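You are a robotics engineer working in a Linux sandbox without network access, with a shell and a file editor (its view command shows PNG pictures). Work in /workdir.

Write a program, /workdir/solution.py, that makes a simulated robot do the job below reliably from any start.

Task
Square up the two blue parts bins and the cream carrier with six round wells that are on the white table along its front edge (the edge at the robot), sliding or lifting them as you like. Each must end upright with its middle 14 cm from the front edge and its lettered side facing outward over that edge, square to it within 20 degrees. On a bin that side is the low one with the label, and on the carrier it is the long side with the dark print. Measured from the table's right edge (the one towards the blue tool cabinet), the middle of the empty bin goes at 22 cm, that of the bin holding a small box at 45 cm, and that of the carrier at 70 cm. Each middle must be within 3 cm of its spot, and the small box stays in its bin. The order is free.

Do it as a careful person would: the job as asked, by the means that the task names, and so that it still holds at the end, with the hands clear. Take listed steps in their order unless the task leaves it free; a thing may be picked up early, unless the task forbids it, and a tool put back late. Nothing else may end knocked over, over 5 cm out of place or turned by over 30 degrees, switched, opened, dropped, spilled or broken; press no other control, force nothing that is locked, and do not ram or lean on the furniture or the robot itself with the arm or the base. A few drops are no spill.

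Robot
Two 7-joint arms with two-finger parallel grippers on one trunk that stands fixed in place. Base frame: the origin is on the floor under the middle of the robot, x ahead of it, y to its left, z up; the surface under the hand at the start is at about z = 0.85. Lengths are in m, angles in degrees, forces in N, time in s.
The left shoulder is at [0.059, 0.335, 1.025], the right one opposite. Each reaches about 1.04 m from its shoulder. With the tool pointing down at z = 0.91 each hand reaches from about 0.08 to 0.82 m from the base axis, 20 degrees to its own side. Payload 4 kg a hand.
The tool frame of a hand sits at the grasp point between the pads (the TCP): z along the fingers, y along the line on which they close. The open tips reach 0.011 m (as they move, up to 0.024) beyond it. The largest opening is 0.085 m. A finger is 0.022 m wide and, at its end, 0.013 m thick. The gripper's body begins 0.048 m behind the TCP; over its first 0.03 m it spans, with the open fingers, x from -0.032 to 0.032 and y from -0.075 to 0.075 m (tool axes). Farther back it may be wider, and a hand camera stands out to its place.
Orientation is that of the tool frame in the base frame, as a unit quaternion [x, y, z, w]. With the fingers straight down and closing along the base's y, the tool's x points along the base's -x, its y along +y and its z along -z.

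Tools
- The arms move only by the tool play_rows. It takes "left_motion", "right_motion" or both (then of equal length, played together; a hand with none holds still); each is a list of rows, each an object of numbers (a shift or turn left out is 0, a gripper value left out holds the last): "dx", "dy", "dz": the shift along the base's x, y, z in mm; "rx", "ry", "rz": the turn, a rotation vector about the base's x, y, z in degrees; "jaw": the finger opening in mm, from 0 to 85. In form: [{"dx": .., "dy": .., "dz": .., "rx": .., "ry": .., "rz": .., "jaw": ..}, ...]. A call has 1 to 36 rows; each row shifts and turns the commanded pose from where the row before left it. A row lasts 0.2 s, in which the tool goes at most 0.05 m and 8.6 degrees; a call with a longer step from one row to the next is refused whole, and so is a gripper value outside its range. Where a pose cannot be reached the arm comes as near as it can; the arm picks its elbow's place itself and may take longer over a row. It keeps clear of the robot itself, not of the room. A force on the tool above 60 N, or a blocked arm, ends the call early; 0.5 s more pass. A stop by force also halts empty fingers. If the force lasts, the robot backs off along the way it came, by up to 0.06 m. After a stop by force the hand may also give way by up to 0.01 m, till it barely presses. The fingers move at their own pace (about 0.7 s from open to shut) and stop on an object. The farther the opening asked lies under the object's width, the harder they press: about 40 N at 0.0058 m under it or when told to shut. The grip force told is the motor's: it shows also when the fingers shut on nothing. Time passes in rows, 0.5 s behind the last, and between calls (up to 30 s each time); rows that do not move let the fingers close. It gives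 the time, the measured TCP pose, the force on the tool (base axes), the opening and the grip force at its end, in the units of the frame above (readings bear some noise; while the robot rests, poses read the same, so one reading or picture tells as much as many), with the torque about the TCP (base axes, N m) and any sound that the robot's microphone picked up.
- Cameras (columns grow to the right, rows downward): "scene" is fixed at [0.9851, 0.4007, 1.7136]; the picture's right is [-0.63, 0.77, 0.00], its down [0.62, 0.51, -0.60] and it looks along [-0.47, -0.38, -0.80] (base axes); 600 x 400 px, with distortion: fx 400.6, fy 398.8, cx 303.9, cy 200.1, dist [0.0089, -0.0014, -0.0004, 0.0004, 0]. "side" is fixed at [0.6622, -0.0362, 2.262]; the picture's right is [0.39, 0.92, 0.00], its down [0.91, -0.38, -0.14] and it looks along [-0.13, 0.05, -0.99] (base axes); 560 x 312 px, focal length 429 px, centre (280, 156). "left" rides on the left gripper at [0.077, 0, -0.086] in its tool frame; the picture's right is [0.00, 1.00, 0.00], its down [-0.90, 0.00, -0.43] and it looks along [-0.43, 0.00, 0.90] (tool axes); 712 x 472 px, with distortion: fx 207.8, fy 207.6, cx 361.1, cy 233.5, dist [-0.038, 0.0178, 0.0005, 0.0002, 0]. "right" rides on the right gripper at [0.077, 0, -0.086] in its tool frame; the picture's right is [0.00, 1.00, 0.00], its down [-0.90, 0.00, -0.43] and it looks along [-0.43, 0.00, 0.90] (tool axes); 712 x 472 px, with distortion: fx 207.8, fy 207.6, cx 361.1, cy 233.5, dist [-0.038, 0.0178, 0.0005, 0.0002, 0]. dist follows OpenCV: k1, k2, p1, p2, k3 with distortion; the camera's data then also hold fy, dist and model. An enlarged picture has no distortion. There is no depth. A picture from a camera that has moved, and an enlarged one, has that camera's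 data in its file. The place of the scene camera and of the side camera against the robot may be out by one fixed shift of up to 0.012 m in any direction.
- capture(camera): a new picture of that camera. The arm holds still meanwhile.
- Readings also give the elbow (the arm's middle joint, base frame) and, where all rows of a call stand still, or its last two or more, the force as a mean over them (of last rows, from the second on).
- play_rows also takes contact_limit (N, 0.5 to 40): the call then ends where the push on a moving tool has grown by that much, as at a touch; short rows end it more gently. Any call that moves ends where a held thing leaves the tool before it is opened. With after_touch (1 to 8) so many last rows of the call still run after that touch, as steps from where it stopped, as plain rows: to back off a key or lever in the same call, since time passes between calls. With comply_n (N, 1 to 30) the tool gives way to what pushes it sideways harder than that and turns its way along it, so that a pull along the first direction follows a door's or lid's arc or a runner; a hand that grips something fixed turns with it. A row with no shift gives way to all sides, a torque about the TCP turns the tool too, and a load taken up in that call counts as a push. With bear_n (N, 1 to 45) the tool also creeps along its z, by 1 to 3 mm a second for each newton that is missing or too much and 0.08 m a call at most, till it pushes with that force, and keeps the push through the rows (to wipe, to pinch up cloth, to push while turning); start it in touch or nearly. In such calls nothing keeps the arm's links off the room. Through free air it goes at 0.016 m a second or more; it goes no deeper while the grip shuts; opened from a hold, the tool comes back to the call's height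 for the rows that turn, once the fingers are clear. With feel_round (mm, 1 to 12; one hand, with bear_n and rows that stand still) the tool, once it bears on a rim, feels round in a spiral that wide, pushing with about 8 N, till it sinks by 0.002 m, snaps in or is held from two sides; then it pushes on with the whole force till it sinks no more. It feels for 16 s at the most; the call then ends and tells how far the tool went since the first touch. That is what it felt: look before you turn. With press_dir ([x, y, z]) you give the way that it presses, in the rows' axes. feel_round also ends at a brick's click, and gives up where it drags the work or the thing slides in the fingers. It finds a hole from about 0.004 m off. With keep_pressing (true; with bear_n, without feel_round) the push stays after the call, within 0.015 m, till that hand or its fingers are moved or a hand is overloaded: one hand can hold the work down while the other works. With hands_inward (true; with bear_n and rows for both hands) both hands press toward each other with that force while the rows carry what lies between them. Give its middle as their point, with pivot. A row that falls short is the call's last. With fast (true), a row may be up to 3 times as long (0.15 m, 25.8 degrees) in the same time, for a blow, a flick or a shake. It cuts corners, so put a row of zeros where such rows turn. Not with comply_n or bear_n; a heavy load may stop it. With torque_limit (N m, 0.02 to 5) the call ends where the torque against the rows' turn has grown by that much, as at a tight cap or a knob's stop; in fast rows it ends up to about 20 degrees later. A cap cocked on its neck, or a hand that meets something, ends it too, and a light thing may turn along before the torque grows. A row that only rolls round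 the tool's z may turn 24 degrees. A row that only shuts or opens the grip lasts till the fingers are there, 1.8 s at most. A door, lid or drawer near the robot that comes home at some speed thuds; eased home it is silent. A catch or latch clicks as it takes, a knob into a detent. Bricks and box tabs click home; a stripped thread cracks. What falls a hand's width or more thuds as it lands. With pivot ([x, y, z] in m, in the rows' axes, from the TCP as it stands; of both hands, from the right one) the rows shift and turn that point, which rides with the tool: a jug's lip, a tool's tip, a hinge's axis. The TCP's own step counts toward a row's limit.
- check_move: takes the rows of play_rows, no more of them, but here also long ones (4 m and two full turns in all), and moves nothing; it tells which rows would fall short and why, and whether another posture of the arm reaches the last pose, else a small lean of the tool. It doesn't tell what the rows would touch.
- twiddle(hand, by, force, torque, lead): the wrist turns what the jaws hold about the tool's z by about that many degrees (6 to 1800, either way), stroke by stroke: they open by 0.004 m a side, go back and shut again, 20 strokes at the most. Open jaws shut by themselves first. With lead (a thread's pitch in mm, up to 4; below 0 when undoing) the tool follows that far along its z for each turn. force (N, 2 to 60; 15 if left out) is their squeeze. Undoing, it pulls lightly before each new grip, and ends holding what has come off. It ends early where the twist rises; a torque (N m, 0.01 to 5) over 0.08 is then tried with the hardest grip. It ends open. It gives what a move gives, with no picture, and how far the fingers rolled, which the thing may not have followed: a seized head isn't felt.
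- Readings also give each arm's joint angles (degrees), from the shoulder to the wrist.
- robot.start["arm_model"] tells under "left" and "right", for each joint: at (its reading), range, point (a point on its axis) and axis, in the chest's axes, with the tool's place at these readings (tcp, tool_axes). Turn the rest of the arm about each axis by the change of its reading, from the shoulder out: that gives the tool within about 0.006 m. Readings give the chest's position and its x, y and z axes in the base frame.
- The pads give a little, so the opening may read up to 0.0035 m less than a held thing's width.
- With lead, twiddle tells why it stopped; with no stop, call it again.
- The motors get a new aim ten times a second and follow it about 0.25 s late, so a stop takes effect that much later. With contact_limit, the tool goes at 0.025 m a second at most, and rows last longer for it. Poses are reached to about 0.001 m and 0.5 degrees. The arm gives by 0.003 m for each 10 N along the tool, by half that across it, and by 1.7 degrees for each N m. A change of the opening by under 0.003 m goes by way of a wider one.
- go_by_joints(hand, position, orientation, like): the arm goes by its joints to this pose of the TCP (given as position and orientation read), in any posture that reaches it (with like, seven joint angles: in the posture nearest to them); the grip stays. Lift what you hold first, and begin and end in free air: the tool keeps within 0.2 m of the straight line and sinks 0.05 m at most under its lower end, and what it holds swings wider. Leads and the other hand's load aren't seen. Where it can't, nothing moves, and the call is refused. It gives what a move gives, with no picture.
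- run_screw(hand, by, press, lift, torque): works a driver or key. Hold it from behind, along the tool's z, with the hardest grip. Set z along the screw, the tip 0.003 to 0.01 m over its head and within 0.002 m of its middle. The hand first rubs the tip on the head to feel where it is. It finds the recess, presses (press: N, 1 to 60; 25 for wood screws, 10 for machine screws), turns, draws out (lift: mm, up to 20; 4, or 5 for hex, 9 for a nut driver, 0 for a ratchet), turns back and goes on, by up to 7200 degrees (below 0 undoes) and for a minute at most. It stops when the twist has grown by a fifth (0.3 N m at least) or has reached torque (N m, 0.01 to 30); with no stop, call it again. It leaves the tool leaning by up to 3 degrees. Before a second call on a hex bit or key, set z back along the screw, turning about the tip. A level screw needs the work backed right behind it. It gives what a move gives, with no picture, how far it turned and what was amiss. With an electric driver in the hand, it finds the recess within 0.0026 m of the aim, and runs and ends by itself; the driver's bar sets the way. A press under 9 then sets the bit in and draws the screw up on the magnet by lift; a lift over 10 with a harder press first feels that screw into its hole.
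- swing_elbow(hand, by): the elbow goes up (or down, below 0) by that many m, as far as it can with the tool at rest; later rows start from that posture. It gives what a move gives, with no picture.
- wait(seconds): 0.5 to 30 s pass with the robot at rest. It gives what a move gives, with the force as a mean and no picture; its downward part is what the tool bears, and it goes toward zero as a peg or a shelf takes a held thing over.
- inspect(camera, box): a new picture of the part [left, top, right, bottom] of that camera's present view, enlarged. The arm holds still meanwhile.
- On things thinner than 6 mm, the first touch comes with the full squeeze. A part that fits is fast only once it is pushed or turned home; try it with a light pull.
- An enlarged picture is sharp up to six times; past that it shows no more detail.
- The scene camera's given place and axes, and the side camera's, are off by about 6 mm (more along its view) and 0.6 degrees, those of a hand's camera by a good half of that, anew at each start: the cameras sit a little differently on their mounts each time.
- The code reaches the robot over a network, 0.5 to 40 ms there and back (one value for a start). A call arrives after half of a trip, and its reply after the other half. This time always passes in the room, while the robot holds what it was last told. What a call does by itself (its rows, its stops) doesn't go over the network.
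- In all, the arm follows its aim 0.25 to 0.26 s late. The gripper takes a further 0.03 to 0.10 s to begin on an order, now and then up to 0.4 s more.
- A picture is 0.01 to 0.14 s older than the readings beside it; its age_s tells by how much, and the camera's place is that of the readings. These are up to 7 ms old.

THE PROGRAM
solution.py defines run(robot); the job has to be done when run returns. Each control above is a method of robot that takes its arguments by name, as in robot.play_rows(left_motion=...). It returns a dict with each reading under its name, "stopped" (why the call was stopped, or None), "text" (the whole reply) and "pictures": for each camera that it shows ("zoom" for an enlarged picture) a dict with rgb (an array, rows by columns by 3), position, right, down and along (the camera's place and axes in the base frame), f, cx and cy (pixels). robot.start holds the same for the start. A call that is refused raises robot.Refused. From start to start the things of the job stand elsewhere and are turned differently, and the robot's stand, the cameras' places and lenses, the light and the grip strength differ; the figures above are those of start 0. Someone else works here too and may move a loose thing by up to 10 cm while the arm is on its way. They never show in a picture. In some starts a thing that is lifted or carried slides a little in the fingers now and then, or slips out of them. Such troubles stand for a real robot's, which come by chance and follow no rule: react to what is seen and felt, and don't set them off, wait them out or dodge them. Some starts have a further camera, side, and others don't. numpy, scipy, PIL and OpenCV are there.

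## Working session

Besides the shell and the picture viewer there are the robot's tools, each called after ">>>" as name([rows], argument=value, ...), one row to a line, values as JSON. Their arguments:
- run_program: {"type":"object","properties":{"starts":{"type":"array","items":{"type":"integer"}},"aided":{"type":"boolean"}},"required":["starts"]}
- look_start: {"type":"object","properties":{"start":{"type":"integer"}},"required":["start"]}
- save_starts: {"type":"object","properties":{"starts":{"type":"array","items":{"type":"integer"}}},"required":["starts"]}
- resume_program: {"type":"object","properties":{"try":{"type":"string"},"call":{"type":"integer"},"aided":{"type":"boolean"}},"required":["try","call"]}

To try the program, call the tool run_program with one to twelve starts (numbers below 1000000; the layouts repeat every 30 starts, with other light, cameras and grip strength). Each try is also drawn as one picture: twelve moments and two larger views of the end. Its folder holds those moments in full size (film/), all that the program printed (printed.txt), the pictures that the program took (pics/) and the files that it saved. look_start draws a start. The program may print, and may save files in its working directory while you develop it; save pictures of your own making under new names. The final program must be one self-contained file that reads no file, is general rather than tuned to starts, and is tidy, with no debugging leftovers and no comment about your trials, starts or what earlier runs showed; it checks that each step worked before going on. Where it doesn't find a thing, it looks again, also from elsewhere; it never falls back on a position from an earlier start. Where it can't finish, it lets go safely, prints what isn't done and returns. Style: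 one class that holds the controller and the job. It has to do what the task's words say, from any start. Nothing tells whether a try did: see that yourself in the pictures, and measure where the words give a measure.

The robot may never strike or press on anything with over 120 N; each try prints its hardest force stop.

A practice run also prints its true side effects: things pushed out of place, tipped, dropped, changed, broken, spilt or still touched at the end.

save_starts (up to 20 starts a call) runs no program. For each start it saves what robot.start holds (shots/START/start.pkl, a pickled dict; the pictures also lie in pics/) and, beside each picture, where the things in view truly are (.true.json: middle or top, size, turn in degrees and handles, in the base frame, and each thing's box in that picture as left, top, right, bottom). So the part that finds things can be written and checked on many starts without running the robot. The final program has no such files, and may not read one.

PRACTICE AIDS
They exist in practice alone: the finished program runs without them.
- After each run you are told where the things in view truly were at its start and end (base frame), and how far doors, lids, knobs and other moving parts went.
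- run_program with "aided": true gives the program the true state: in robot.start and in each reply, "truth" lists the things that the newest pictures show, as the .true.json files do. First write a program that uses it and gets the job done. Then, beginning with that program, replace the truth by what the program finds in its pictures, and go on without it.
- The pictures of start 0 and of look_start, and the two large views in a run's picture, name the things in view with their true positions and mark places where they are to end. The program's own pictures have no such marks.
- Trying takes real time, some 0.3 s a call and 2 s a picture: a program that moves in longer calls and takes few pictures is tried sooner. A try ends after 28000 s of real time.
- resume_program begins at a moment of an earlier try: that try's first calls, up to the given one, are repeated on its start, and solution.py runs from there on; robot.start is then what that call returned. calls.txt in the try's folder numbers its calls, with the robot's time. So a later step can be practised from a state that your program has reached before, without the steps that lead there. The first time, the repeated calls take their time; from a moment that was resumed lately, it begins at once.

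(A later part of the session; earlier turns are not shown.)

>>> run_program(starts=[21,23,31], aided=true)

```text
start 21: the program ran to its end; ended at 231 s after 143 calls; force stops 0; side effects: none; picture: runs/014_start21/film.png
truly, at the start (base frame, m): blue parts bin middle [0.514, -0.055, 0.899], turned -40.0 degrees; white table top [0.952, 0.258, 0.85], turned -90.0 degrees; blue parts bin middle [0.591, -0.271, 0.899], turned 7.0 degrees; cylinder carrier middle [0.556, 0.401, 0.865], turned -40.0 degrees; small screw box middle [0.505, -0.053, 0.894], turned -58.0 degrees; black cylinder middle [0.71, 0.067, 0.909], turned 21.0 degrees; black cylinder middle [0.761, 0.014, 0.909], turned 58.0 degrees; black cylinder middle [0.76, 0.12, 0.909], turned -16.0 degrees
truly, at the end (base frame, m): blue parts bin middle [0.377, 0.024, 0.899], turned -90.0 degrees; white table top [0.952, 0.258, 0.85], turned -90.0 degrees; blue parts bin middle [0.379, -0.206, 0.899], turned -91.0 degrees; cylinder carrier middle [0.382, 0.271, 0.865], turned -90.0 degrees; emergency stop button middle [0.587, 0.686, 0.995], slid to 0.0 (shut 0.0, open 0.005); small screw box middle [0.373, 0.032, 0.894], turned -109.0 degrees; loose back film margin middle [0.723, 0.651, 1.019], turned to -0.0 degrees (shut -100.0, open 100.0)
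truly, parts that move: emergency stop button slides from 0 (shut) to 5 (open) mm: 0 at the start, 0 to 0 on the way, 0 at the end; loose back film margin turns from -100 (shut) to 100 (open) degrees: -0 at the start, -0 to -0 on the way, -0 at the end; loose front film margin turns from -100 (shut) to 100 (open) degrees: 0.1 at the start, 0.1 to 0.1 on the way, 0.1 at the end
The empty bin is not where it was seen; looking again.
The carrier slipped or met something on the way.
Done: the bin with the box is 13.4 cm from the front edge and 45.1 cm from the right edge, turned -0.6 deg.
Done: the empty bin is 13.7 cm from the front edge and 22.2 cm from the right edge, turned 0.2 deg.
Done: the carrier is 14.0 cm from the front edge and 69.9 cm from the right edge, turned -0.1 deg.

start 23: the program ran to its end; ended at 184 s after 100 calls; force stops 0; side effects: none; picture: runs/014_start23/film.png
truly, at the start (base frame, m): blue parts bin middle [0.564, -0.055, 0.899], turned -40.0 degrees; white table top [1.003, 0.257, 0.85], turned -90.0 degrees; blue parts bin middle [0.612, -0.305, 0.899], turned 48.0 degrees; cylinder carrier middle [0.659, 0.385, 0.865], turned -40.0 degrees; small screw box middle [0.555, -0.053, 0.894], turned -58.0 degrees; black cylinder middle [0.76, 0.067, 0.909], turned 21.0 degrees
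truly, at the end (base frame, m): blue parts bin middle [0.43, 0.02, 0.899], turned -90.0 degrees; white table top [1.003, 0.257, 0.85], turned -90.0 degrees; blue parts bin middle [0.43, -0.212, 0.899], turned -90.0 degrees; cylinder carrier middle [0.429, 0.269, 0.865], turned -90.0 degrees; emergency stop button middle [0.637, 0.686, 0.995], slid to 0.0 (shut 0.0, open 0.005)
truly, parts that move: emergency stop button slides from 0 (shut) to 5 (open) mm: 0 at the start, 0 to 0 on the way, 0 at the end; loose back film margin turns from -100 (shut) to 100 (open) degrees: -0 at the start, -0 to -0 on the way, -0 at the end; loose front film margin turns from -100 (shut) to 100 (open) degrees: 0.1 at the start, 0.1 to 0.1 on the way, 0.1 at the end
Done: the bin with the box is 14.0 cm from the front edge and 45.0 cm from the right edge, turned 0.7 deg.
Done: the empty bin is 13.9 cm from the front edge and 21.8 cm from the right edge, turned -0.1 deg.
Done: the carrier is 13.9 cm from the front edge and 69.8 cm from the right edge, turned -0.1 deg.

start 31: the program ran to its end; ended at 192 s after 103 calls; force stops 0; side effects: none; picture: runs/014_start31/film.png
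truly, at the start (base frame, m): blue parts bin middle [0.564, -0.005, 0.899], turned -40.0 degrees; white table top [1.003, 0.307, 0.85], turned -90.0 degrees; blue parts bin middle [0.582, -0.236, 0.899], turned -80.0 degrees; cylinder carrier middle [0.626, 0.444, 0.865], turned -40.0 degrees; small screw box middle [0.555, -0.003, 0.894], turned -58.0 degrees; black cylinder middle [0.76, 0.117, 0.909], turned 21.0 degrees; black cylinder middle [0.81, 0.17, 0.909], turned -16.0 degrees; black cylinder middle [0.859, 0.224, 0.909], turned -53.0 degrees
truly, at the end (base frame, m): blue parts bin middle [0.426, 0.07, 0.899], turned -90.0 degrees; white table top [1.003, 0.307, 0.85], turned -90.0 degrees; blue parts bin middle [0.43, -0.157, 0.899], turned -90.0 degrees; cylinder carrier middle [0.427, 0.32, 0.865], turned -90.0 degrees; small screw box middle [0.423, 0.079, 0.894], turned -109.0 degrees; emergency stop button middle [0.637, 0.736, 0.995], slid to 0.0 (shut 0.0, open 0.005)
truly, parts that move: emergency stop button slides from 0 (shut) to 5 (open) mm: 0 at the start, 0 to 0 on the way, 0 at the end; loose back film margin turns from -100 (shut) to 100 (open) degrees: -0 at the start, -0 to -0 on the way, -0 at the end; loose front film margin turns from -100 (shut) to 100 (open) degrees: 0.1 at the start, 0.1 to 0.1 on the way, 0.1 at the end
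Done: the bin with the box is 13.7 cm from the front edge and 44.9 cm from the right edge, turned 0.6 deg.
Done: the empty bin is 13.9 cm from the front edge and 22.3 cm from the right edge, turned 0.2 deg.
Done: the carrier is 13.8 cm from the front edge and 69.9 cm from the right edge, turned 0.1 deg.
```

```bash
cd /workdir && for s in 21 23 31; do echo == $s; grep -v "^    gap" runs/014_start$s/dev.txt | cut -c1-230; done
```

```text
== 21
  understand 1 True empty e[-0.5  0.  -0.5] f0.94 | bin w e[-0.5 -2.   0. ] f0.93 | carri e[ 1.4 -2.7  0.1] f0.88 |
  understand 2 True empty e[-1.   1.  -0.5] f0.98 | bin w e[ 0.  -1.5  0. ] f0.91 | carri e[ 1.8 -2.7  0.1] f1.00 |
  understand 3 True empty e[-0.5  0.  -0.1] f0.97 | bin w e[-1.  0.  0.] f0.91 | carri e[ 1.5 -1.2 -0.4] f1.00 |
  understand 4 True empty e[-0.5  0.  -0.1] f0.93 | bin w e[-1.  -1.   0.8] f0.92 | carri e[ 1.5 -1.   0.3] f0.98 |
  understand 5 True empty e[-1.   1.  -0.5] f0.93 | bin w e[-0.5 -1.   0.4] f0.93 | carri e[ 1.5 -2.4 -0.2] f0.94 |
survey t=40 cpu 23.8 empty [ 0.35   0.158 96.7  ] e[-1.   1.  -0.5] f0.93 fill 0.00 | bin w [ 0.273  0.372 50.575] e[-0.5 -1.   0.4] f0.93 fill 0.21 | carri [ 0.316  0.827 50.05 ] e[ 1.5 -2.4 -0.2] f0.94 fill 0.00 |
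  close carri True d [-0.5  1.  -0.4] fit 1.00 e [ 1.  -1.4 -0.5] pic 13
  ink 0.264
  understand 6 True empty e[-0.5  0.  -0.5] f0.93 | bin w e[-1.  -1.5 -0.4] f0.91 | carri e[ 1.6 -2.5 -0.2] f0.88 |
survey t=51 cpu 3.2 empty [ 0.351  0.157 96.7  ] e[-0.5  0.  -0.5] f0.93 fill 0.00 | bin w [ 0.273  0.371 49.825] e[-1.  -1.5 -0.4] f0.91 fill 0.21 | carri [ 0.316  0.827 50.   ] e[ 1.6 -2.5 -0.2] f0.88 fill 0.00 |
move bin w right hold [   0.045   -0.066 -180.   ] pitch 0 gcost 0.48 rcost 0.18 [[0.51, -0.06, 49.62], [0.51, -0.06, 49.62], [0.51, -0.06, 49.62], [0.38, 0.02, -0.2]]
  close bin w True d [4.  3.  0.8] fit 0.97 e [3.  1.5 0.4] pic 18
  close bin w True d [ 0.   0.  -0.8] fit 0.84 e [3.  1.5 0.4] pic 19
  understand 7 True empty e[-0.5  0.  -0.5] f0.92 | bin w e[-2.   0.  -0.4] f0.88 | carri e[ 1.4 -1.7  0.1] f0.91 |
survey t=91 cpu 2.5 empty [ 0.351  0.157 96.7  ] e[-0.5  0.  -0.5] f0.92 fill 0.00 | bin w [ 0.134  0.451 -0.175] e[-2.   0.  -0.4] f0.88 fill 0.20 | carri [ 0.316  0.827 50.35 ] e[ 1.4 -1.7  0.1] f0.91 fill 0.00 |
move empty right hold [   0.005    0.066 -180.   ] pitch 0 gcost 0.25 rcost 0.29 [[0.59, -0.27, 96.5], [0.59, -0.27, 96.5], [0.59, -0.27, 96.5], [0.38, -0.21, -0.2]]
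The empty bin is not where it was seen; looking again.
  close empty False d [-70.5  30.5   2.8] fit 1.00 e [ 75.5 -31.   -2.5] pic 24
  understand 8 True empty e[ 0.   0.  -0.1] f0.96 | bin w e[-2.5  0.   0.4] f0.89 | carri e[ 1.  -2.2 -0.4] f0.91 |
survey t=103 cpu 2.2 empty [ 0.27   0.189 99.075] e[ 0.   0.  -0.1] f0.96 fill 0.00 | bin w [0.134 0.451 0.575] e[-2.5  0.   0.4] f0.89 fill 0.21 | carri [ 0.315  0.827 49.8  ] e[ 1.  -2.2 -0.4] f0.91 fill 0.00 |
move empty right hold [   0.005   -0.066 -180.   ] pitch 0 gcost 0.27 rcost 0.24 [[0.51, -0.24, 98.88], [0.51, -0.24, 98.88], [0.51, -0.24, 98.88], [0.38, -0.21, -0.2]]
  close empty True d [1.5 1.5 0.8] fit 0.99 e [1.5 1.5 0.6] pic 29
  close empty True d [ 0.   0.5 -0.4] fit 0.94 e [1.5 1.5 0.6] pic 30
  STOP stopped in row 3 (right hand): the force on the tool changed by as much as was asked; the commanded pose now lies on the row's line, as far along as the tool got {'right': array([   0.384,   -0.273,    0.956, -180.573,    0
  understand 9 True empty e[-2.   1.   0.2] f0.94 | bin w e[-2.5  0.   0. ] f0.88 | carri e[ 1.4 -3.  -0.5] f0.88 |
survey t=140 cpu 3.2 empty [ 0.137  0.222 -0.55 ] e[-2.   1.   0.2] f0.94 fill 0.00 | bin w [0.134 0.451 0.2  ] e[-2.5  0.   0. ] f0.88 fill 0.21 | carri [ 0.316  0.826 49.75 ] e[ 1.4 -3.  -0.5] f0.88 fill 0.00 |
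move carri left hold [ 0.  0. 90.] pitch 0 gcost 0.27 rcost 0.46 [[0.56, 0.4, 49.55], [0.56, 0.4, 49.55], [0.56, 0.4, 49.55], [0.38, 0.27, -0.2]]
  close carri True d [-1.8  3.  -0.1] fit 1.00 e [-0.4  0.  -0.6] pic 35
  close carri True d [-1.  -5.8  3.3] fit 0.93 e [-0.4  0.  -0.6] pic 36
  STOP stopped in row 15 (left hand): the force on the tool changed by as much as was asked; the commanded pose now lies on the row's line, as far along as the tool got {'left': array([  0.434,   0.31 ,   0.904, 103.646,   0.36 , 
The carrier slipped or met something on the way.
  understand 10 True empty e[-2.5  0.5  0.6] f0.92 | bin w e[-2.   0.  -0.4] f0.85 | carri e[ 0.5 -1.  -0.4] f0.99 |
survey t=176 cpu 2.5 empty [ 0.137  0.222 -0.175] e[-2.5  0.5  0.6] f0.92 fill 0.00 | bin w [ 0.134  0.451 -0.175] e[-2.   0.  -0.4] f0.85 fill 0.21 | carri [ 0.196  0.74  15.8  ] e[ 0.5 -1.  -0.4] f0.99 fill 0.00 |
  close carri True d [-0.5  0.1  0.9] fit 1.00 e [ 0.  -0.9  0.5] pic 41
  ink 0.267
  understand 11 True empty e[-2.5  0.5  0.6] f0.95 | bin w e[-2.  0.  0.] f0.86 | carri e[ 0.3 -0.5 -0.6] f1.00 |
survey t=186 cpu 2.3 empty [ 0.137  0.222 -0.175] e[-2.5  0.5  0.6] f0.95 fill 0.00 | bin w [0.134 0.451 0.2  ] e[-2.  0.  0.] f0.86 fill 0.21 | carri [ 0.196  0.74  15.6  ] e[ 0.3 -0.5 -0.6] f1.00 fill 0.00 |
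move carri left hold [ 0.  0. 90.] pitch 0 gcost 0.23 rcost 0.08 [[0.44, 0.31, 15.4], [0.44, 0.31, 15.4], [0.44, 0.31, 15.4], [0.38, 0.27, -0.2]]
  close carri True d [ 0.7  0.5 -0.1] fit 1.00 e [ 1.   0.  -0.7] pic 46
  close carri True d [-2.  -0.5  1. ] fit 1.00 e [ 1.   0.  -0.7] pic 47
  STOP stopped in row 5 (left hand): the force on the tool changed by as much as was asked; the commanded pose now lies on the row's line, as far along as the tool got {'left': array([ 0.382,  0.271,  0.885, 89.676, -0.648,  0.002
  understand 12 True empty e[-2.5  0.5  0.6] f0.95 | bin w e[-2.  -0.5  0. ] f0.86 | carri e[-0.7  0.5 -0.3] f1.00 |
survey t=219 cpu 2.3 empty [ 0.137  0.222 -0.175] e[-2.5  0.5  0.6] f0.95 fill 0.00 | bin w [0.134 0.451 0.2  ] e[-2.  -0.5  0. ] f0.86 fill 0.21 | carri [ 0.14   0.699 -0.1  ] e[-0.7  0.5 -0.3] f1.00 fill 0.00 |
  close carri True d [-0.1 -0.4  0.3] fit 1.00 e [-0.9  0.1  0. ] pic 52
  ink 0.266
  understand 13 True empty e[-2.   0.5  1. ] f0.94 | bin w e[-2.   0.  -0.8] f0.85 | carri e[-1.   0.8 -0.3] f1.00 |
survey t=231 cpu 2.6 empty [0.137 0.222 0.2  ] e[-2.   0.5  1. ] f0.94 fill 0.00 | bin w [ 0.134  0.451 -0.55 ] e[-2.   0.  -0.8] f0.85 fill 0.21 | carri [ 0.14   0.699 -0.1  ] e[-1.   0.8 -0.3] f1.00 fill 0.00 |
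Done: the bin with the box is 13.4 cm from the front edge and 45.1 cm from the right edge, turned -0.6 deg.
Done: the empty bin is 13.7 cm from the front edge and 22.2 cm from the right edge, turned 0.2 deg.
Done: the carrier is 14.0 cm from the front edge and 69.9 cm from the right edge, turned -0.1 deg.
time 230.8
== 23
  understand 1 True empty e[-1.  -1.  -0.2] f0.98 | bin w e[-2.5 -1.   0. ] f0.94 | carri e[-3.  -3.  -0.4] f1.00 |
  understand 2 True empty e[-1.  -0.5 -0.2] f0.97 | bin w e[-2. -1.  0.] f0.94 | carri e[-3.5 -2.   0. ] f1.00 |
  understand 3 True empty e[-1.  -1.  -0.8] f0.98 | bin w e[-1.5 -1.5  0. ] f0.94 | carri e[-3.  -1.4  0.2] f1.00 |
  understand 4 True empty e[-0.5 -1.  -0.2] f0.98 | bin w e[-0.5 -2.   0. ] f0.94 | carri e[-3.  -1.5 -0.2] f1.00 |
  understand 5 True empty e[-0.5 -1.   0.5] f0.97 | bin w e[-2.5  0.  -0.4] f0.94 | carri e[-3.2 -3.   0.1] f1.00 |
survey t=38 cpu 23.9 empty [  0.323   0.124 138.4  ] e[-0.5 -1.   0.5] f0.97 fill 0.01 | bin w [ 0.273  0.376 49.525] e[-2.5  0.  -0.4] f0.94 fill 0.21 | carri [ 0.368  0.812 50.   ] e[-3.2 -3.   0.1] f1.00 fill 0.00 |
  close carri True d [ 4.   3.5 -0.1] fit 1.00 e [0.8 0.5 0. ] pic 13
  ink 0.293
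  understand 6 True empty e[-1.  -1.  -0.2] f0.99 | bin w e[-3. -1.  0.] f0.94 | carri e[-2.9 -3.1  0. ] f1.00 |
survey t=52 cpu 4.0 empty [  0.322   0.124 137.65 ] e[-1.  -1.  -0.2] f0.99 fill 0.00 | bin w [ 0.273  0.375 49.9  ] e[-3. -1.  0.] f0.94 fill 0.20 | carri [ 0.369  0.812 49.9  ] e[-2.9 -3.1  0. ] f1.00 fill 0.00 |
move bin w right hold [   0.025   -0.066 -180.   ] pitch 0 gcost 0.64 rcost 0.18 [[0.56, -0.06, 50.0], [0.56, -0.06, 50.0], [0.56, -0.06, 50.0], [0.43, 0.02, 0.1]]
  close bin w True d [2.  0.  0.8] fit 0.90 e [-1.  -1.   0.8] pic 18
  close bin w True d [ 0.   0.  -0.8] fit 0.72 e [-1.  -1.   0.8] pic 19
  STOP stopped in row 6 (right hand): the force on the tool changed by as much as was asked; the commanded pose now lies on the row's line, as far along as the tool got {'right': array([   0.454,   -0.048,    0.942, -179.656,    0
  understand 7 True empty e[-0.5 -1.  -0.2] f0.99 | bin w e[-2.  0.  0.] f0.93 | carri e[-2.9 -3.2  0. ] f1.00 |
survey t=93 cpu 2.5 empty [  0.323   0.124 137.65 ] e[-0.5 -1.  -0.2] f0.99 fill 0.00 | bin w [ 0.14   0.451 -0.1  ] e[-2.  0.  0.] f0.93 fill 0.21 | carri [ 0.369  0.812 49.95 ] e[-2.9 -3.2  0. ] f1.00 fill 0.00 |
move empty right hold [   0.005    0.066 -180.   ] pitch 0 gcost 0.25 rcost 0.34 [[0.61, -0.31, 137.75], [0.43, -0.21, 0.1], [0.43, -0.21, 0.1], [0.43, -0.21, 0.1]]
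  close empty True d [ 2.5  1.5 -0.4] fit 0.97 e [ 2.   0.5 -0.6] pic 24
  close empty True d [-2.  -2.   0.4] fit 0.89 e [ 2.   0.5 -0.6] pic 25
  STOP stopped in row 5 (right hand): the force on the tool changed by as much as was asked; the commanded pose now lies on the row's line, as far along as the tool got {'right': array([   0.434,   -0.145,    0.938, -179.656,    0
  understand 8 True empty e[-2.  -1.   0.4] f0.98 | bin w e[-2.  -0.5  0.8] f0.94 | carri e[-3.2 -3.  -0.1] f1.00 |
survey t=132 cpu 3.5 empty [0.139 0.218 0.275] e[-2.  -1.   0.4] f0.98 fill 0.00 | bin w [0.14 0.45 0.65] e[-2.  -0.5  0.8] f0.94 fill 0.22 | carri [ 0.368  0.812 49.8  ] e[-3.2 -3.  -0.1] f1.00 fill 0.00 |
move carri left hold [ 0.  0. 90.] pitch 0 gcost 0.30 rcost 0.71 [[0.66, 0.38, 49.9], [0.55, 0.32, 25.0], [0.55, 0.32, 25.0], [0.43, 0.27, 0.1]]
  close carri True d [4.5 5.  0.1] fit 1.00 e [1.3 2.  0. ] pic 30
  close carri True d [-1.  -1.5  0.4] fit 1.00 e [1.3 2.  0. ] pic 31
  STOP stopped in row 5 (left hand): the force on the tool changed by as much as was asked; the commanded pose now lies on the row's line, as far along as the tool got {'left': array([ 0.429,  0.268,  0.885, 89.676,  0.082,  0.243
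  understand 9 True empty e[-2.  -0.5  0.4] f0.98 | bin w e[-1.5 -1.   0.8] f0.92 | carri e[-2.  -2.  -0.5] f1.00 |
survey t=173 cpu 2.3 empty [0.139 0.218 0.275] e[-2.  -0.5  0.4] f0.98 fill 0.00 | bin w [0.14 0.45 0.65] e[-1.5 -1.   0.8] f0.92 fill 0.21 | carri [ 0.139  0.698 -0.6  ] e[-2.  -2.  -0.5] f1.00 fill 0.00 |
  close carri True d [-1.7  1.1  0.4] fit 1.00 e [-3.7 -0.9 -0.1] pic 36
  ink 0.293
  understand 10 True empty e[-2.  -0.5  0. ] f0.96 | bin w e[-2.  -0.5  0.8] f0.92 | carri e[-2.  -1.7  0. ] f1.00 |
survey t=184 cpu 2.5 empty [ 0.139  0.218 -0.1  ] e[-2.  -0.5  0. ] f0.96 fill 0.00 | bin w [0.14 0.45 0.65] e[-2.  -0.5  0.8] f0.92 fill 0.18 | carri [ 0.139  0.698 -0.1  ] e[-2.  -1.7  0. ] f1.00 fill 0.00 |
Done: the bin with the box is 14.0 cm from the front edge and 45.0 cm from the right edge, turned 0.7 deg.
Done: the empty bin is 13.9 cm from the front edge and 21.8 cm from the right edge, turned -0.1 deg.
Done: the carrier is 13.9 cm from the front edge and 69.8 cm from the right edge, turned -0.1 deg.
time 184.2
== 31
  understand 1 True empty e[-3.   0.  -1.1] f0.95 | bin w e[-1. -1.  0.] f0.93 | carri e[-3.  -1.7  0.1] f0.99 |
  understand 2 True empty e[-2.5  0.  -0.8] f0.94 | bin w e[-1.  -1.5  0.4] f0.90 | carri e[-3.9 -1.  -0.6] f1.00 |
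  understand 3 True empty e[-2.  -1.5 -0.4] f0.95 | bin w e[ 0.  -1.  -0.8] f0.80 | carri e[-3.  -0.5  0.6] f1.00 |
  understand 4 True empty e[-2.  -1.5 -0.4] f0.96 | bin w e[-0.5 -1.   0. ] f0.85 | carri e[-2.4 -0.5 -0.6] f0.93 |
  understand 5 True empty e[-2.5  0.  -0.4] f0.97 | bin w e[-1.  -1.  -0.4] f0.94 | carri e[-3.  -2.  -0.2] f0.96 |
survey t=51 cpu 25.6 empty [0.29  0.143 9.425] e[-2.5  0.  -0.4] f0.97 fill 0.00 | bin w [ 0.274  0.373 49.425] e[-1.  -1.  -0.4] f0.94 fill 0.20 | carri [ 0.336  0.821 49.65 ] e[-3.  -2.  -0.2] f0.96 fill 0.00 |
  close carri True d [ 1.   1.  -0.3] fit 1.00 e [-2.  -1.  -0.5] pic 13
  ink 0.397
  understand 6 True empty e[-3.   1.  -0.8] f0.96 | bin w e[-1.5 -1.5 -0.4] f0.93 | carri e[-3.2 -2.2  0. ] f0.98 |
survey t=64 cpu 4.1 empty [0.29  0.144 9.05 ] e[-3.   1.  -0.8] f0.96 fill 0.00 | bin w [ 0.274  0.373 49.425] e[-1.5 -1.5 -0.4] f0.93 fill 0.20 | carri [ 0.336  0.821 49.8  ] e[-3.2 -2.2  0. ] f0.98 fill 0.00 |
move bin w right hold [   0.025   -0.066 -180.   ] pitch 0 gcost 0.73 rcost 0.18 [[0.56, -0.01, 49.62], [0.56, -0.01, 49.62], [0.56, -0.01, 49.62], [0.43, 0.07, 0.2]]
  close bin w True d [2.  2.  1.5] fit 0.95 e [0.5 0.5 1.1] pic 18
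  close bin w True d [ 1.  -0.5  0. ] fit 0.90 e [0.5 0.5 1.1] pic 19
  understand 7 True empty e[-3.   0.  -0.4] f0.96 | bin w e[-1.  -1.   0.4] f0.91 | carri e[-3.1 -2.   0. ] f0.97 |
survey t=102 cpu 2.3 empty [0.29  0.143 9.425] e[-3.   0.  -0.4] f0.96 fill 0.00 | bin w [0.137 0.449 0.175] e[-1.  -1.   0.4] f0.91 fill 0.20 | carri [ 0.336  0.821 49.85 ] e[-3.1 -2.   0. ] f0.97 fill 0.00 |
move empty right hold [   0.005   -0.066 -180.   ] pitch 0 gcost 0.31 rcost 0.17 [[0.58, -0.24, 9.62], [0.58, -0.24, 9.62], [0.58, -0.24, 9.62], [0.43, -0.16, 0.2]]
  close empty True d [ 2. -1.  0.] fit 0.99 e [-1.  -1.  -0.4] pic 24
  close empty True d [ 0. -1.  0.] fit 0.96 e [-1.  -1.  -0.4] pic 25
  STOP stopped in row 5 (right hand): the force on the tool changed by as much as was asked; the commanded pose now lies on the row's line, as far along as the tool got {'right': array([   0.434,   -0.224,    0.938, -179.771,    0
  understand 8 True empty e[-2.  0.  0.] f0.96 | bin w e[-1.  -1.   0.4] f0.93 | carri e[-2.9 -2.  -0.5] f0.98 |
survey t=140 cpu 2.8 empty [ 0.139  0.223 -0.2  ] e[-2.  0.  0.] f0.96 fill 0.00 | bin w [0.137 0.449 0.175] e[-1.  -1.   0.4] f0.93 fill 0.21 | carri [ 0.336  0.821 49.35 ] e[-2.9 -2.  -0.5] f0.98 fill 0.00 |
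move carri left hold [ 0.  0. 90.] pitch 0 gcost 0.29 rcost 0.25 [[0.62, 0.44, 49.55], [0.62, 0.44, 49.55], [0.62, 0.44, 49.55], [0.43, 0.32, 0.2]]
  close carri True d [3.5 3.5 1. ] fit 1.00 e [0.6 1.5 0.5] pic 30
  close carri True d [-3.  -3.   2.3] fit 0.96 e [0.6 1.5 0.5] pic 31
  STOP stopped in row 5 (left hand): the force on the tool changed by as much as was asked; the commanded pose now lies on the row's line, as far along as the tool got {'left': array([ 0.427,  0.32 ,  0.885, 90.   ,  0.162,  0.   
  understand 9 True empty e[-2.  0.  0.] f0.96 | bin w e[-1.  -1.5  0.8] f0.90 | carri e[-1.9 -0.6  0.2] f0.98 |
survey t=181 cpu 2.6 empty [ 0.139  0.223 -0.2  ] e[-2.  0.  0.] f0.96 fill 0.00 | bin w [0.137 0.448 0.55 ] e[-1.  -1.5  0.8] f0.90 fill 0.21 | carri [0.138 0.699 0.05 ] e[-1.9 -0.6  0.2] f0.98 fill 0.00 |
  close carri True d [-1.5  2.2  0.6] fit 1.00 e [-3.4  1.6  0.9] pic 36
  ink 0.421
  understand 10 True empty e[-2.   0.   0.4] f0.96 | bin w e[-1.  -1.   0.8] f0.92 | carri e[-2.  -0.9  0.3] f0.99 |
survey t=192 cpu 2.4 empty [0.139 0.223 0.175] e[-2.   0.   0.4] f0.96 fill 0.00 | bin w [0.137 0.449 0.55 ] e[-1.  -1.   0.8] f0.92 fill 0.21 | carri [0.138 0.699 0.1  ] e[-2.  -0.9  0.3] f0.99 fill 0.00 |
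Done: the bin with the box is 13.7 cm from the front edge and 44.9 cm from the right edge, turned 0.6 deg.
Done: the empty bin is 13.9 cm from the front edge and 22.3 cm from the right edge, turned 0.2 deg.
Done: the carrier is 13.8 cm from the front edge and 69.9 cm from the right edge, turned 0.1 deg.
time 191.5
```

View /workdir/runs/014_start21/film.png

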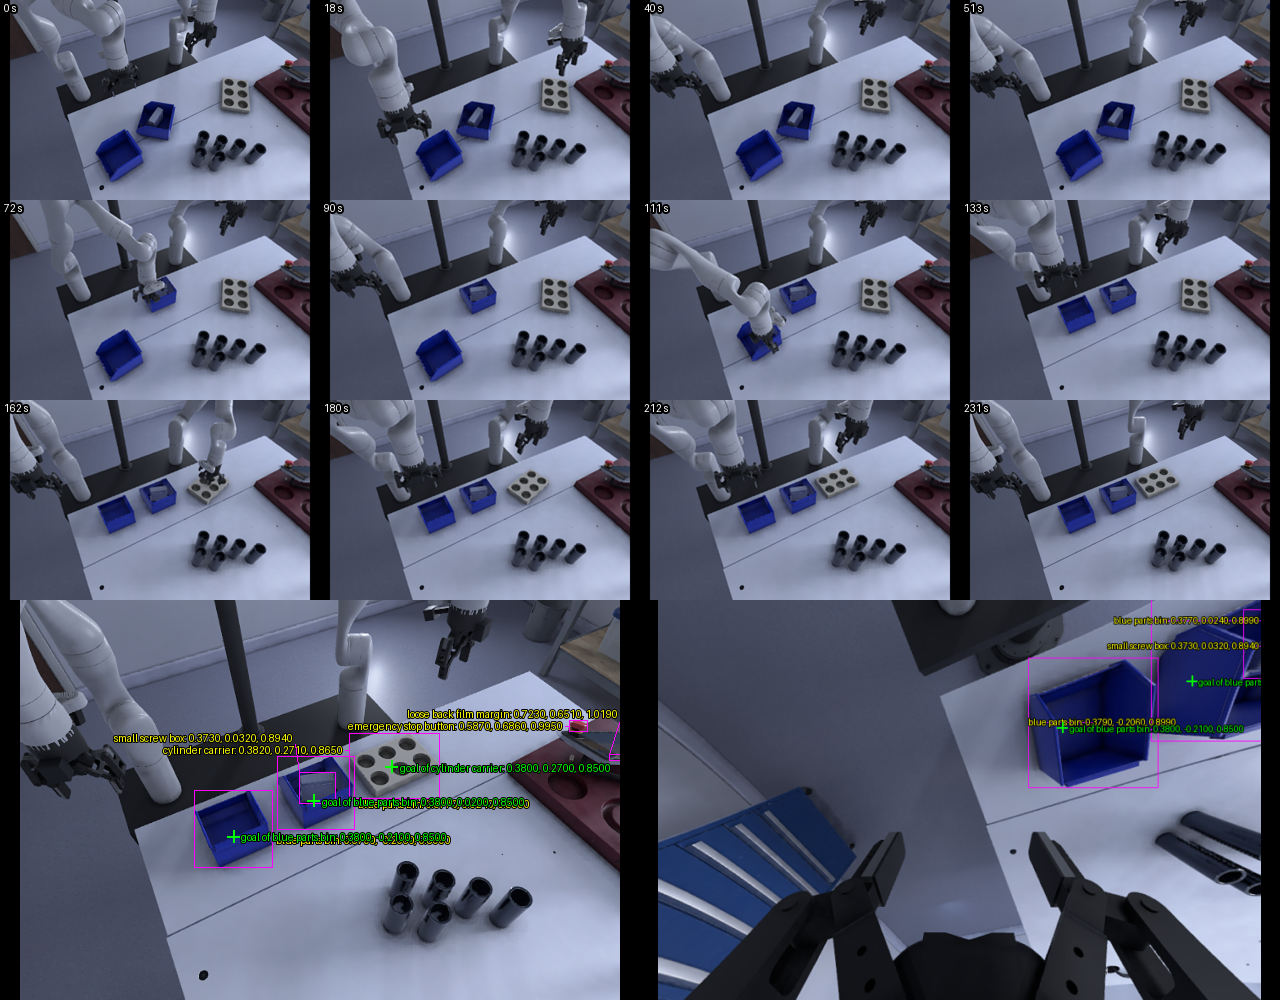

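```bash
cd /workdir && cp dev/main.py solution.py && cp dev/main.py dev/main_v2.py && python -c "import ast;ast.parse(open('solution.py').read())" && grep -n "truth\|open(\|pickle" solution.py
```

```text
(no output)
```

>>> run_program(starts=[114,115,116,117,118,119,120,121,122,123])

```text
start 114: the program ran to its end; ended at 212 s after 125 calls; force stops 0; side effects: none; picture: runs/015_start114/film.png
truly, at the start (base frame, m): blue parts bin middle [0.614, -0.055, 0.899], turned -40.0 degrees; white table top [1.053, 0.257, 0.85], turned -90.0 degrees; blue parts bin middle [0.725, -0.317, 0.899], turned 38.0 degrees; cylinder carrier middle [0.722, 0.315, 0.865], turned -40.0 degrees; small screw box middle [0.605, -0.053, 0.894], turned -58.0 degrees
truly, at the end (base frame, m): blue parts bin middle [0.477, 0.021, 0.899], turned -90.0 degrees; white table top [1.053, 0.257, 0.85], turned -90.0 degrees; blue parts bin middle [0.479, -0.211, 0.899], turned -90.0 degrees; cylinder carrier middle [0.478, 0.273, 0.865], turned -90.0 degrees
truly, parts that move: emergency stop button slides from 0 (shut) to 5 (open) mm: 0 at the start, 0 to 0 on the way, 0 at the end; loose back film margin turns from -100 (shut) to 100 (open) degrees: -0 at the start, -0 to -0 on the way, -0 at the end
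The carrier slipped or met something on the way.
Done: the bin with the box is 13.6 cm from the front edge and 44.9 cm from the right edge, turned -0.1 deg.
Done: the empty bin is 13.8 cm from the front edge and 21.9 cm from the right edge, turned -1.2 deg.
Done: the carrier is 13.9 cm from the front edge and 70.1 cm from the right edge, turned 0.2 deg.

start 115: the program ran to its end; ended at 180 s after 103 calls; force stops 0; side effects: none; picture: runs/015_start115/film.png
truly, at the start (base frame, m): blue parts bin middle [0.614, -0.005, 0.899], turned -40.0 degrees; white table top [1.053, 0.307, 0.85], turned -90.0 degrees; blue parts bin middle [0.696, -0.241, 0.899], turned -66.0 degrees; cylinder carrier middle [0.694, 0.369, 0.865], turned -40.0 degrees; small screw box middle [0.605, -0.003, 0.894], turned -58.0 degrees
truly, at the end (base frame, m): blue parts bin middle [0.477, 0.071, 0.899], turned -89.0 degrees; white table top [1.053, 0.307, 0.85], turned -90.0 degrees; blue parts bin middle [0.481, -0.158, 0.899], turned -90.0 degrees; cylinder carrier middle [0.478, 0.323, 0.865], turned -89.0 degrees; small screw box middle [0.472, 0.079, 0.894], turned -107.0 degrees
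truly, parts that move: loose back film margin turns from -100 (shut) to 100 (open) degrees: -0 at the start, -0 to -0 on the way, -0 at the end; emergency stop button slides from 0 (shut) to 5 (open) mm: 0 at the start, 0 to 0 on the way, 0 at the end; loose front film margin turns from -100 (shut) to 100 (open) degrees: 0.1 at the start, 0.1 to 0.1 on the way, 0.1 at the end
The fingers could not get round the carrier.
Done: the bin with the box is 13.7 cm from the front edge and 44.9 cm from the right edge, turned 0.3 deg.
Done: the empty bin is 14.0 cm from the front edge and 22.1 cm from the right edge, turned -0.4 deg.
Done: the carrier is 14.0 cm from the front edge and 70.1 cm from the right edge, turned 0.9 deg.

start 116: the program ran to its end; ended at 183 s after 99 calls; force stops 0; side effects: none; picture: runs/015_start116/film.png
truly, at the start (base frame, m): blue parts bin middle [0.514, -0.005, 0.899], turned -40.0 degrees; white table top [0.953, 0.307, 0.85], turned -90.0 degrees; blue parts bin middle [0.548, -0.298, 0.899], turned -123.0 degrees; cylinder carrier middle [0.591, 0.369, 0.865], turned -40.0 degrees; small screw box middle [0.505, -0.003, 0.894], turned -58.0 degrees; black cylinder middle [0.71, 0.117, 0.909], turned 21.0 degrees; black cylinder middle [0.76, 0.17, 0.909], turned -16.0 degrees; black cylinder middle [0.809, 0.224, 0.909], turned -53.0 degrees; black cylinder middle [0.761, 0.064, 0.909], turned 58.0 degrees; black cylinder middle [0.812, 0.119, 0.909], turned 95.0 degrees; black cylinder middle [0.863, 0.278, 0.909], turned -90.0 degrees
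truly, at the end (base frame, m): blue parts bin middle [0.379, 0.074, 0.899], turned -90.0 degrees; white table top [0.953, 0.307, 0.85], turned -90.0 degrees; blue parts bin middle [0.381, -0.159, 0.899], turned -90.0 degrees; cylinder carrier middle [0.377, 0.322, 0.865], turned -90.0 degrees; emergency stop button middle [0.587, 0.736, 0.995], slid to 0.0 (shut 0.0, open 0.005); small screw box middle [0.375, 0.083, 0.894], turned -108.0 degrees
truly, parts that move: emergency stop button slides from 0 (shut) to 5 (open) mm: 0 at the start, 0 to 0 on the way, 0 at the end; loose back film margin turns from -100 (shut) to 100 (open) degrees: -0 at the start, -0 to -0 on the way, -0 at the end; loose front film margin turns from -100 (shut) to 100 (open) degrees: 0.1 at the start, 0.1 to 0.1 on the way, 0.1 at the end
The empty bin is not where it was seen; looking again.
Done: the bin with the box is 13.6 cm from the front edge and 45.3 cm from the right edge, turned 0.1 deg.
Done: the empty bin is 13.9 cm from the front edge and 21.9 cm from the right edge, turned -0.7 deg.
Done: the carrier is 13.7 cm from the front edge and 69.9 cm from the right edge, turned -0.1 deg.

start 117: the program ran to its end; ended at 160 s after 89 calls; force stops 0; side effects: none; picture: runs/015_start117/film.png
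truly, at the start (base frame, m): blue parts bin middle [0.614, -0.055, 0.899], turned -40.0 degrees; blue parts bin middle [0.712, -0.355, 0.899], turned 161.0 degrees; cylinder carrier middle [0.652, 0.312, 0.865], turned -40.0 degrees; small screw box middle [0.605, -0.053, 0.894], turned -58.0 degrees
truly, at the end (base frame, m): blue parts bin middle [0.475, 0.018, 0.899], turned -90.0 degrees; blue parts bin middle [0.477, -0.209, 0.899], turned -90.0 degrees; cylinder carrier middle [0.479, 0.272, 0.865], turned -91.0 degrees
truly, parts that move: emergency stop button slides from 0 (shut) to 5 (open) mm: 0 at the start, 0 to 0 on the way, 0 at the end; loose back film margin turns from -100 (shut) to 100 (open) degrees: -0 at the start, -0 to -0 on the way, -0 at the end
Done: the bin with the box is 13.4 cm from the front edge and 44.6 cm from the right edge, turned -0.6 deg.
Done: the empty bin is 13.6 cm from the front edge and 22.0 cm from the right edge, turned -0.2 deg.
Done: the carrier is 13.9 cm from the front edge and 70.0 cm from the right edge, turned -1.1 deg.

start 118: the program ran to its end; ended at 157 s after 90 calls; force stops 0; side effects: none; picture: runs/015_start118/film.png
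truly, at the start (base frame, m): blue parts bin middle [0.564, -0.055, 0.899], turned -40.0 degrees; white table top [1.003, 0.257, 0.85], turned -90.0 degrees; blue parts bin middle [0.606, -0.283, 0.899], turned -163.0 degrees; cylinder carrier middle [0.62, 0.354, 0.865], turned -40.0 degrees; small screw box middle [0.555, -0.053, 0.894], turned -58.0 degrees; black cylinder middle [0.76, 0.067, 0.909], turned 21.0 degrees
truly, at the end (base frame, m): blue parts bin middle [0.425, 0.02, 0.899], turned -90.0 degrees; white table top [1.003, 0.257, 0.85], turned -90.0 degrees; blue parts bin middle [0.428, -0.209, 0.899], turned -90.0 degrees; cylinder carrier middle [0.428, 0.272, 0.865], turned -90.0 degrees; emergency stop button middle [0.637, 0.686, 0.995], slid to 0.0 (shut 0.0, open 0.005)
truly, parts that move: emergency stop button slides from 0 (shut) to 5 (open) mm: 0 at the start, 0 to 0 on the way, 0 at the end; loose back film margin turns from -100 (shut) to 100 (open) degrees: -0 at the start, -0 to -0 on the way, -0 at the end; loose front film margin turns from -100 (shut) to 100 (open) degrees: 0.1 at the start, 0.1 to 0.1 on the way, 0.1 at the end
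Done: the bin with the box is 13.5 cm from the front edge and 44.8 cm from the right edge, turned -0.7 deg.
Done: the empty bin is 13.7 cm from the front edge and 22.0 cm from the right edge, turned 0.1 deg.
Done: the carrier is 13.9 cm from the front edge and 69.9 cm from the right edge, turned -0.7 deg.

start 119: the program ran to its end; ended at 161 s after 89 calls; force stops 0; side effects: none; picture: runs/015_start119/film.png
truly, at the start (base frame, m): blue parts bin middle [0.564, -0.105, 0.899], turned -40.0 degrees; white table top [1.003, 0.207, 0.85], turned -90.0 degrees; blue parts bin middle [0.598, -0.334, 0.899], turned -108.0 degrees; cylinder carrier middle [0.59, 0.216, 0.865], turned -40.0 degrees; small screw box middle [0.555, -0.103, 0.894], turned -58.0 degrees; black cylinder middle [0.76, 0.017, 0.909], turned 21.0 degrees; black cylinder middle [0.81, 0.07, 0.909], turned -16.0 degrees; black cylinder middle [0.811, -0.036, 0.909], turned 58.0 degrees
truly, at the end (base frame, m): blue parts bin middle [0.425, -0.026, 0.899], turned -90.0 degrees; white table top [1.003, 0.207, 0.85], turned -90.0 degrees; blue parts bin middle [0.426, -0.258, 0.899], turned -90.0 degrees; cylinder carrier middle [0.426, 0.22, 0.865], turned -90.0 degrees; emergency stop button middle [0.637, 0.636, 0.995], slid to 0.0 (shut 0.0, open 0.005)
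truly, parts that move: emergency stop button slides from 0 (shut) to 5 (open) mm: 0 at the start, 0 to 0 on the way, 0 at the end; loose back film margin turns from -100 (shut) to 100 (open) degrees: -0 at the start, -0 to -0 on the way, -0 at the end
Done: the bin with the box is 13.5 cm from the front edge and 45.2 cm from the right edge, turned 0.0 deg.
Done: the empty bin is 13.7 cm from the front edge and 22.1 cm from the right edge, turned 0.4 deg.
Done: the carrier is 13.6 cm from the front edge and 69.7 cm from the right edge, turned 0.2 deg.

start 120: the program ran to its end; ended at 157 s after 89 calls; force stops 0; side effects: none; picture: runs/015_start120/film.png
truly, at the start (base frame, m): blue parts bin middle [0.614, -0.055, 0.899], turned -40.0 degrees; white table top [1.053, 0.257, 0.85], turned -90.0 degrees; blue parts bin middle [0.647, -0.293, 0.899], turned -178.0 degrees; cylinder carrier middle [0.697, 0.353, 0.865], turned -40.0 degrees; small screw box middle [0.605, -0.053, 0.894], turned -58.0 degrees
truly, at the end (base frame, m): blue parts bin middle [0.479, 0.017, 0.899], turned -90.0 degrees; white table top [1.053, 0.257, 0.85], turned -90.0 degrees; blue parts bin middle [0.479, -0.21, 0.899], turned -90.0 degrees; cylinder carrier middle [0.477, 0.271, 0.865], turned -90.0 degrees
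truly, parts that move: emergency stop button slides from 0 (shut) to 5 (open) mm: 0 at the start, 0 to 0 on the way, 0 at the end; loose back film margin turns from -100 (shut) to 100 (open) degrees: -0 at the start, -0 to -0 on the way, -0 at the end; loose front film margin turns from -100 (shut) to 100 (open) degrees: 0.1 at the start, 0.1 to 0.1 on the way, 0.1 at the end
Done: the bin with the box is 13.7 cm from the front edge and 44.5 cm from the right edge, turned 0.5 deg.
Done: the empty bin is 13.8 cm from the front edge and 21.9 cm from the right edge, turned -0.7 deg.
Done: the carrier is 13.6 cm from the front edge and 69.9 cm from the right edge, turned 0.5 deg.

start 121: the program ran to its end; ended at 158 s after 92 calls; force stops 0; side effects: none; picture: runs/015_start121/film.png
truly, at the start (base frame, m): blue parts bin middle [0.564, -0.005, 0.899], turned -40.0 degrees; white table top [1.003, 0.307, 0.85], turned -90.0 degrees; blue parts bin middle [0.582, -0.236, 0.899], turned -80.0 degrees; cylinder carrier middle [0.626, 0.444, 0.865], turned -40.0 degrees; small screw box middle [0.555, -0.003, 0.894], turned -58.0 degrees; black cylinder middle [0.76, 0.117, 0.909], turned 21.0 degrees
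truly, at the end (base frame, m): blue parts bin middle [0.43, 0.069, 0.899], turned -90.0 degrees; white table top [1.003, 0.307, 0.85], turned -90.0 degrees; blue parts bin middle [0.432, -0.155, 0.899], turned -90.0 degrees; cylinder carrier middle [0.43, 0.323, 0.865], turned -90.0 degrees; small screw box middle [0.426, 0.077, 0.894], turned -108.0 degrees; emergency stop button middle [0.637, 0.736, 0.995], slid to 0.0 (shut 0.0, open 0.005)
truly, parts that move: emergency stop button slides from 0 (shut) to 5 (open) mm: 0 at the start, 0 to 0 on the way, 0 at the end; loose back film margin turns from -100 (shut) to 100 (open) degrees: -0 at the start, -0 to -0 on the way, -0 at the end; loose front film margin turns from -100 (shut) to 100 (open) degrees: 0.1 at the start, 0.1 to 0.1 on the way, 0.1 at the end
Done: the bin with the box is 13.9 cm from the front edge and 44.7 cm from the right edge, turned -0.2 deg.
Done: the empty bin is 14.0 cm from the front edge and 22.2 cm from the right edge, turned -0.6 deg.
Done: the carrier is 13.9 cm from the front edge and 70.1 cm from the right edge, turned 0.0 deg.

start 122: the program ran to its end; ended at 263 s after 160 calls; force stops 0; side effects: none; picture: runs/015_start122/film.png
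truly, at the start (base frame, m): blue parts bin middle [0.564, -0.055, 0.899], turned -40.0 degrees; white table top [1.003, 0.257, 0.85], turned -90.0 degrees; blue parts bin middle [0.627, -0.307, 0.899], turned -29.0 degrees; cylinder carrier middle [0.622, 0.366, 0.865], turned -40.0 degrees; small screw box middle [0.555, -0.053, 0.894], turned -58.0 degrees; black cylinder middle [0.76, 0.067, 0.909], turned 21.0 degrees; black cylinder middle [0.81, 0.12, 0.909], turned -16.0 degrees
truly, at the end (base frame, m): blue parts bin middle [0.422, 0.02, 0.899], turned -90.0 degrees; white table top [1.003, 0.257, 0.85], turned -90.0 degrees; blue parts bin middle [0.426, -0.209, 0.899], turned -90.0 degrees; cylinder carrier middle [0.426, 0.272, 0.865], turned -90.0 degrees; emergency stop button middle [0.637, 0.686, 0.995], slid to 0.0 (shut 0.0, open 0.005); small screw box middle [0.418, 0.028, 0.894], turned -108.0 degrees
truly, parts that move: emergency stop button slides from 0 (shut) to 5 (open) mm: 0 at the start, 0 to 0 on the way, 0 at the end; loose back film margin turns from -100 (shut) to 100 (open) degrees: -0 at the start, -0 to -0 on the way, -0 at the end; loose front film margin turns from -100 (shut) to 100 (open) degrees: 0.1 at the start, 0.1 to 0.1 on the way, 0.1 at the end
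The carrier slipped or met something on the way.
The carrier slipped or met something on the way.
Done: the bin with the box is 13.3 cm from the front edge and 44.9 cm from the right edge, turned 0.0 deg.
Done: the empty bin is 13.6 cm from the front edge and 22.0 cm from the right edge, turned 0.4 deg.
Done: the carrier is 13.7 cm from the front edge and 69.8 cm from the right edge, turned 0.0 deg.

start 123: the program ran to its end; ended at 320 s after 191 calls; force stops 0; side effects: none; picture: runs/015_start123/film.png
truly, at the start (base frame, m): blue parts bin middle [0.564, -0.005, 0.899], turned -40.0 degrees; white table top [1.003, 0.307, 0.85], turned -90.0 degrees; blue parts bin middle [0.671, -0.309, 0.899], turned 177.0 degrees; cylinder carrier middle [0.639, 0.314, 0.865], turned -40.0 degrees; small screw box middle [0.555, -0.003, 0.894], turned -58.0 degrees; black cylinder middle [0.76, 0.117, 0.909], turned 21.0 degrees; black cylinder middle [0.81, 0.17, 0.909], turned -16.0 degrees; black cylinder middle [0.811, 0.064, 0.909], turned 58.0 degrees
truly, at the end (base frame, m): blue parts bin middle [0.429, 0.076, 0.899], turned -90.0 degrees; white table top [1.003, 0.307, 0.85], turned -90.0 degrees; blue parts bin middle [0.428, -0.156, 0.899], turned -90.0 degrees; cylinder carrier middle [0.428, 0.323, 0.865], turned -90.0 degrees; small screw box middle [0.42, 0.085, 0.894], turned -109.0 degrees
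truly, parts that move: emergency stop button slides from 0 (shut) to 5 (open) mm: 0 at the start, 0 to 0 on the way, 0 at the end; loose back film margin turns from -100 (shut) to 100 (open) degrees: -0 at the start, -0 to -0 on the way, -0 at the end
The fingers could not get round the carrier.
The carrier slipped or met something on the way.
The carrier slipped or met something on the way.
The carrier slipped or met something on the way.
Done: the bin with the box is 13.9 cm from the front edge and 45.2 cm from the right edge, turned -0.3 deg.
Done: the empty bin is 13.7 cm from the front edge and 22.1 cm from the right edge, turned 0.4 deg.
Done: the carrier is 13.9 cm from the front edge and 69.7 cm from the right edge, turned 0.7 deg.
```

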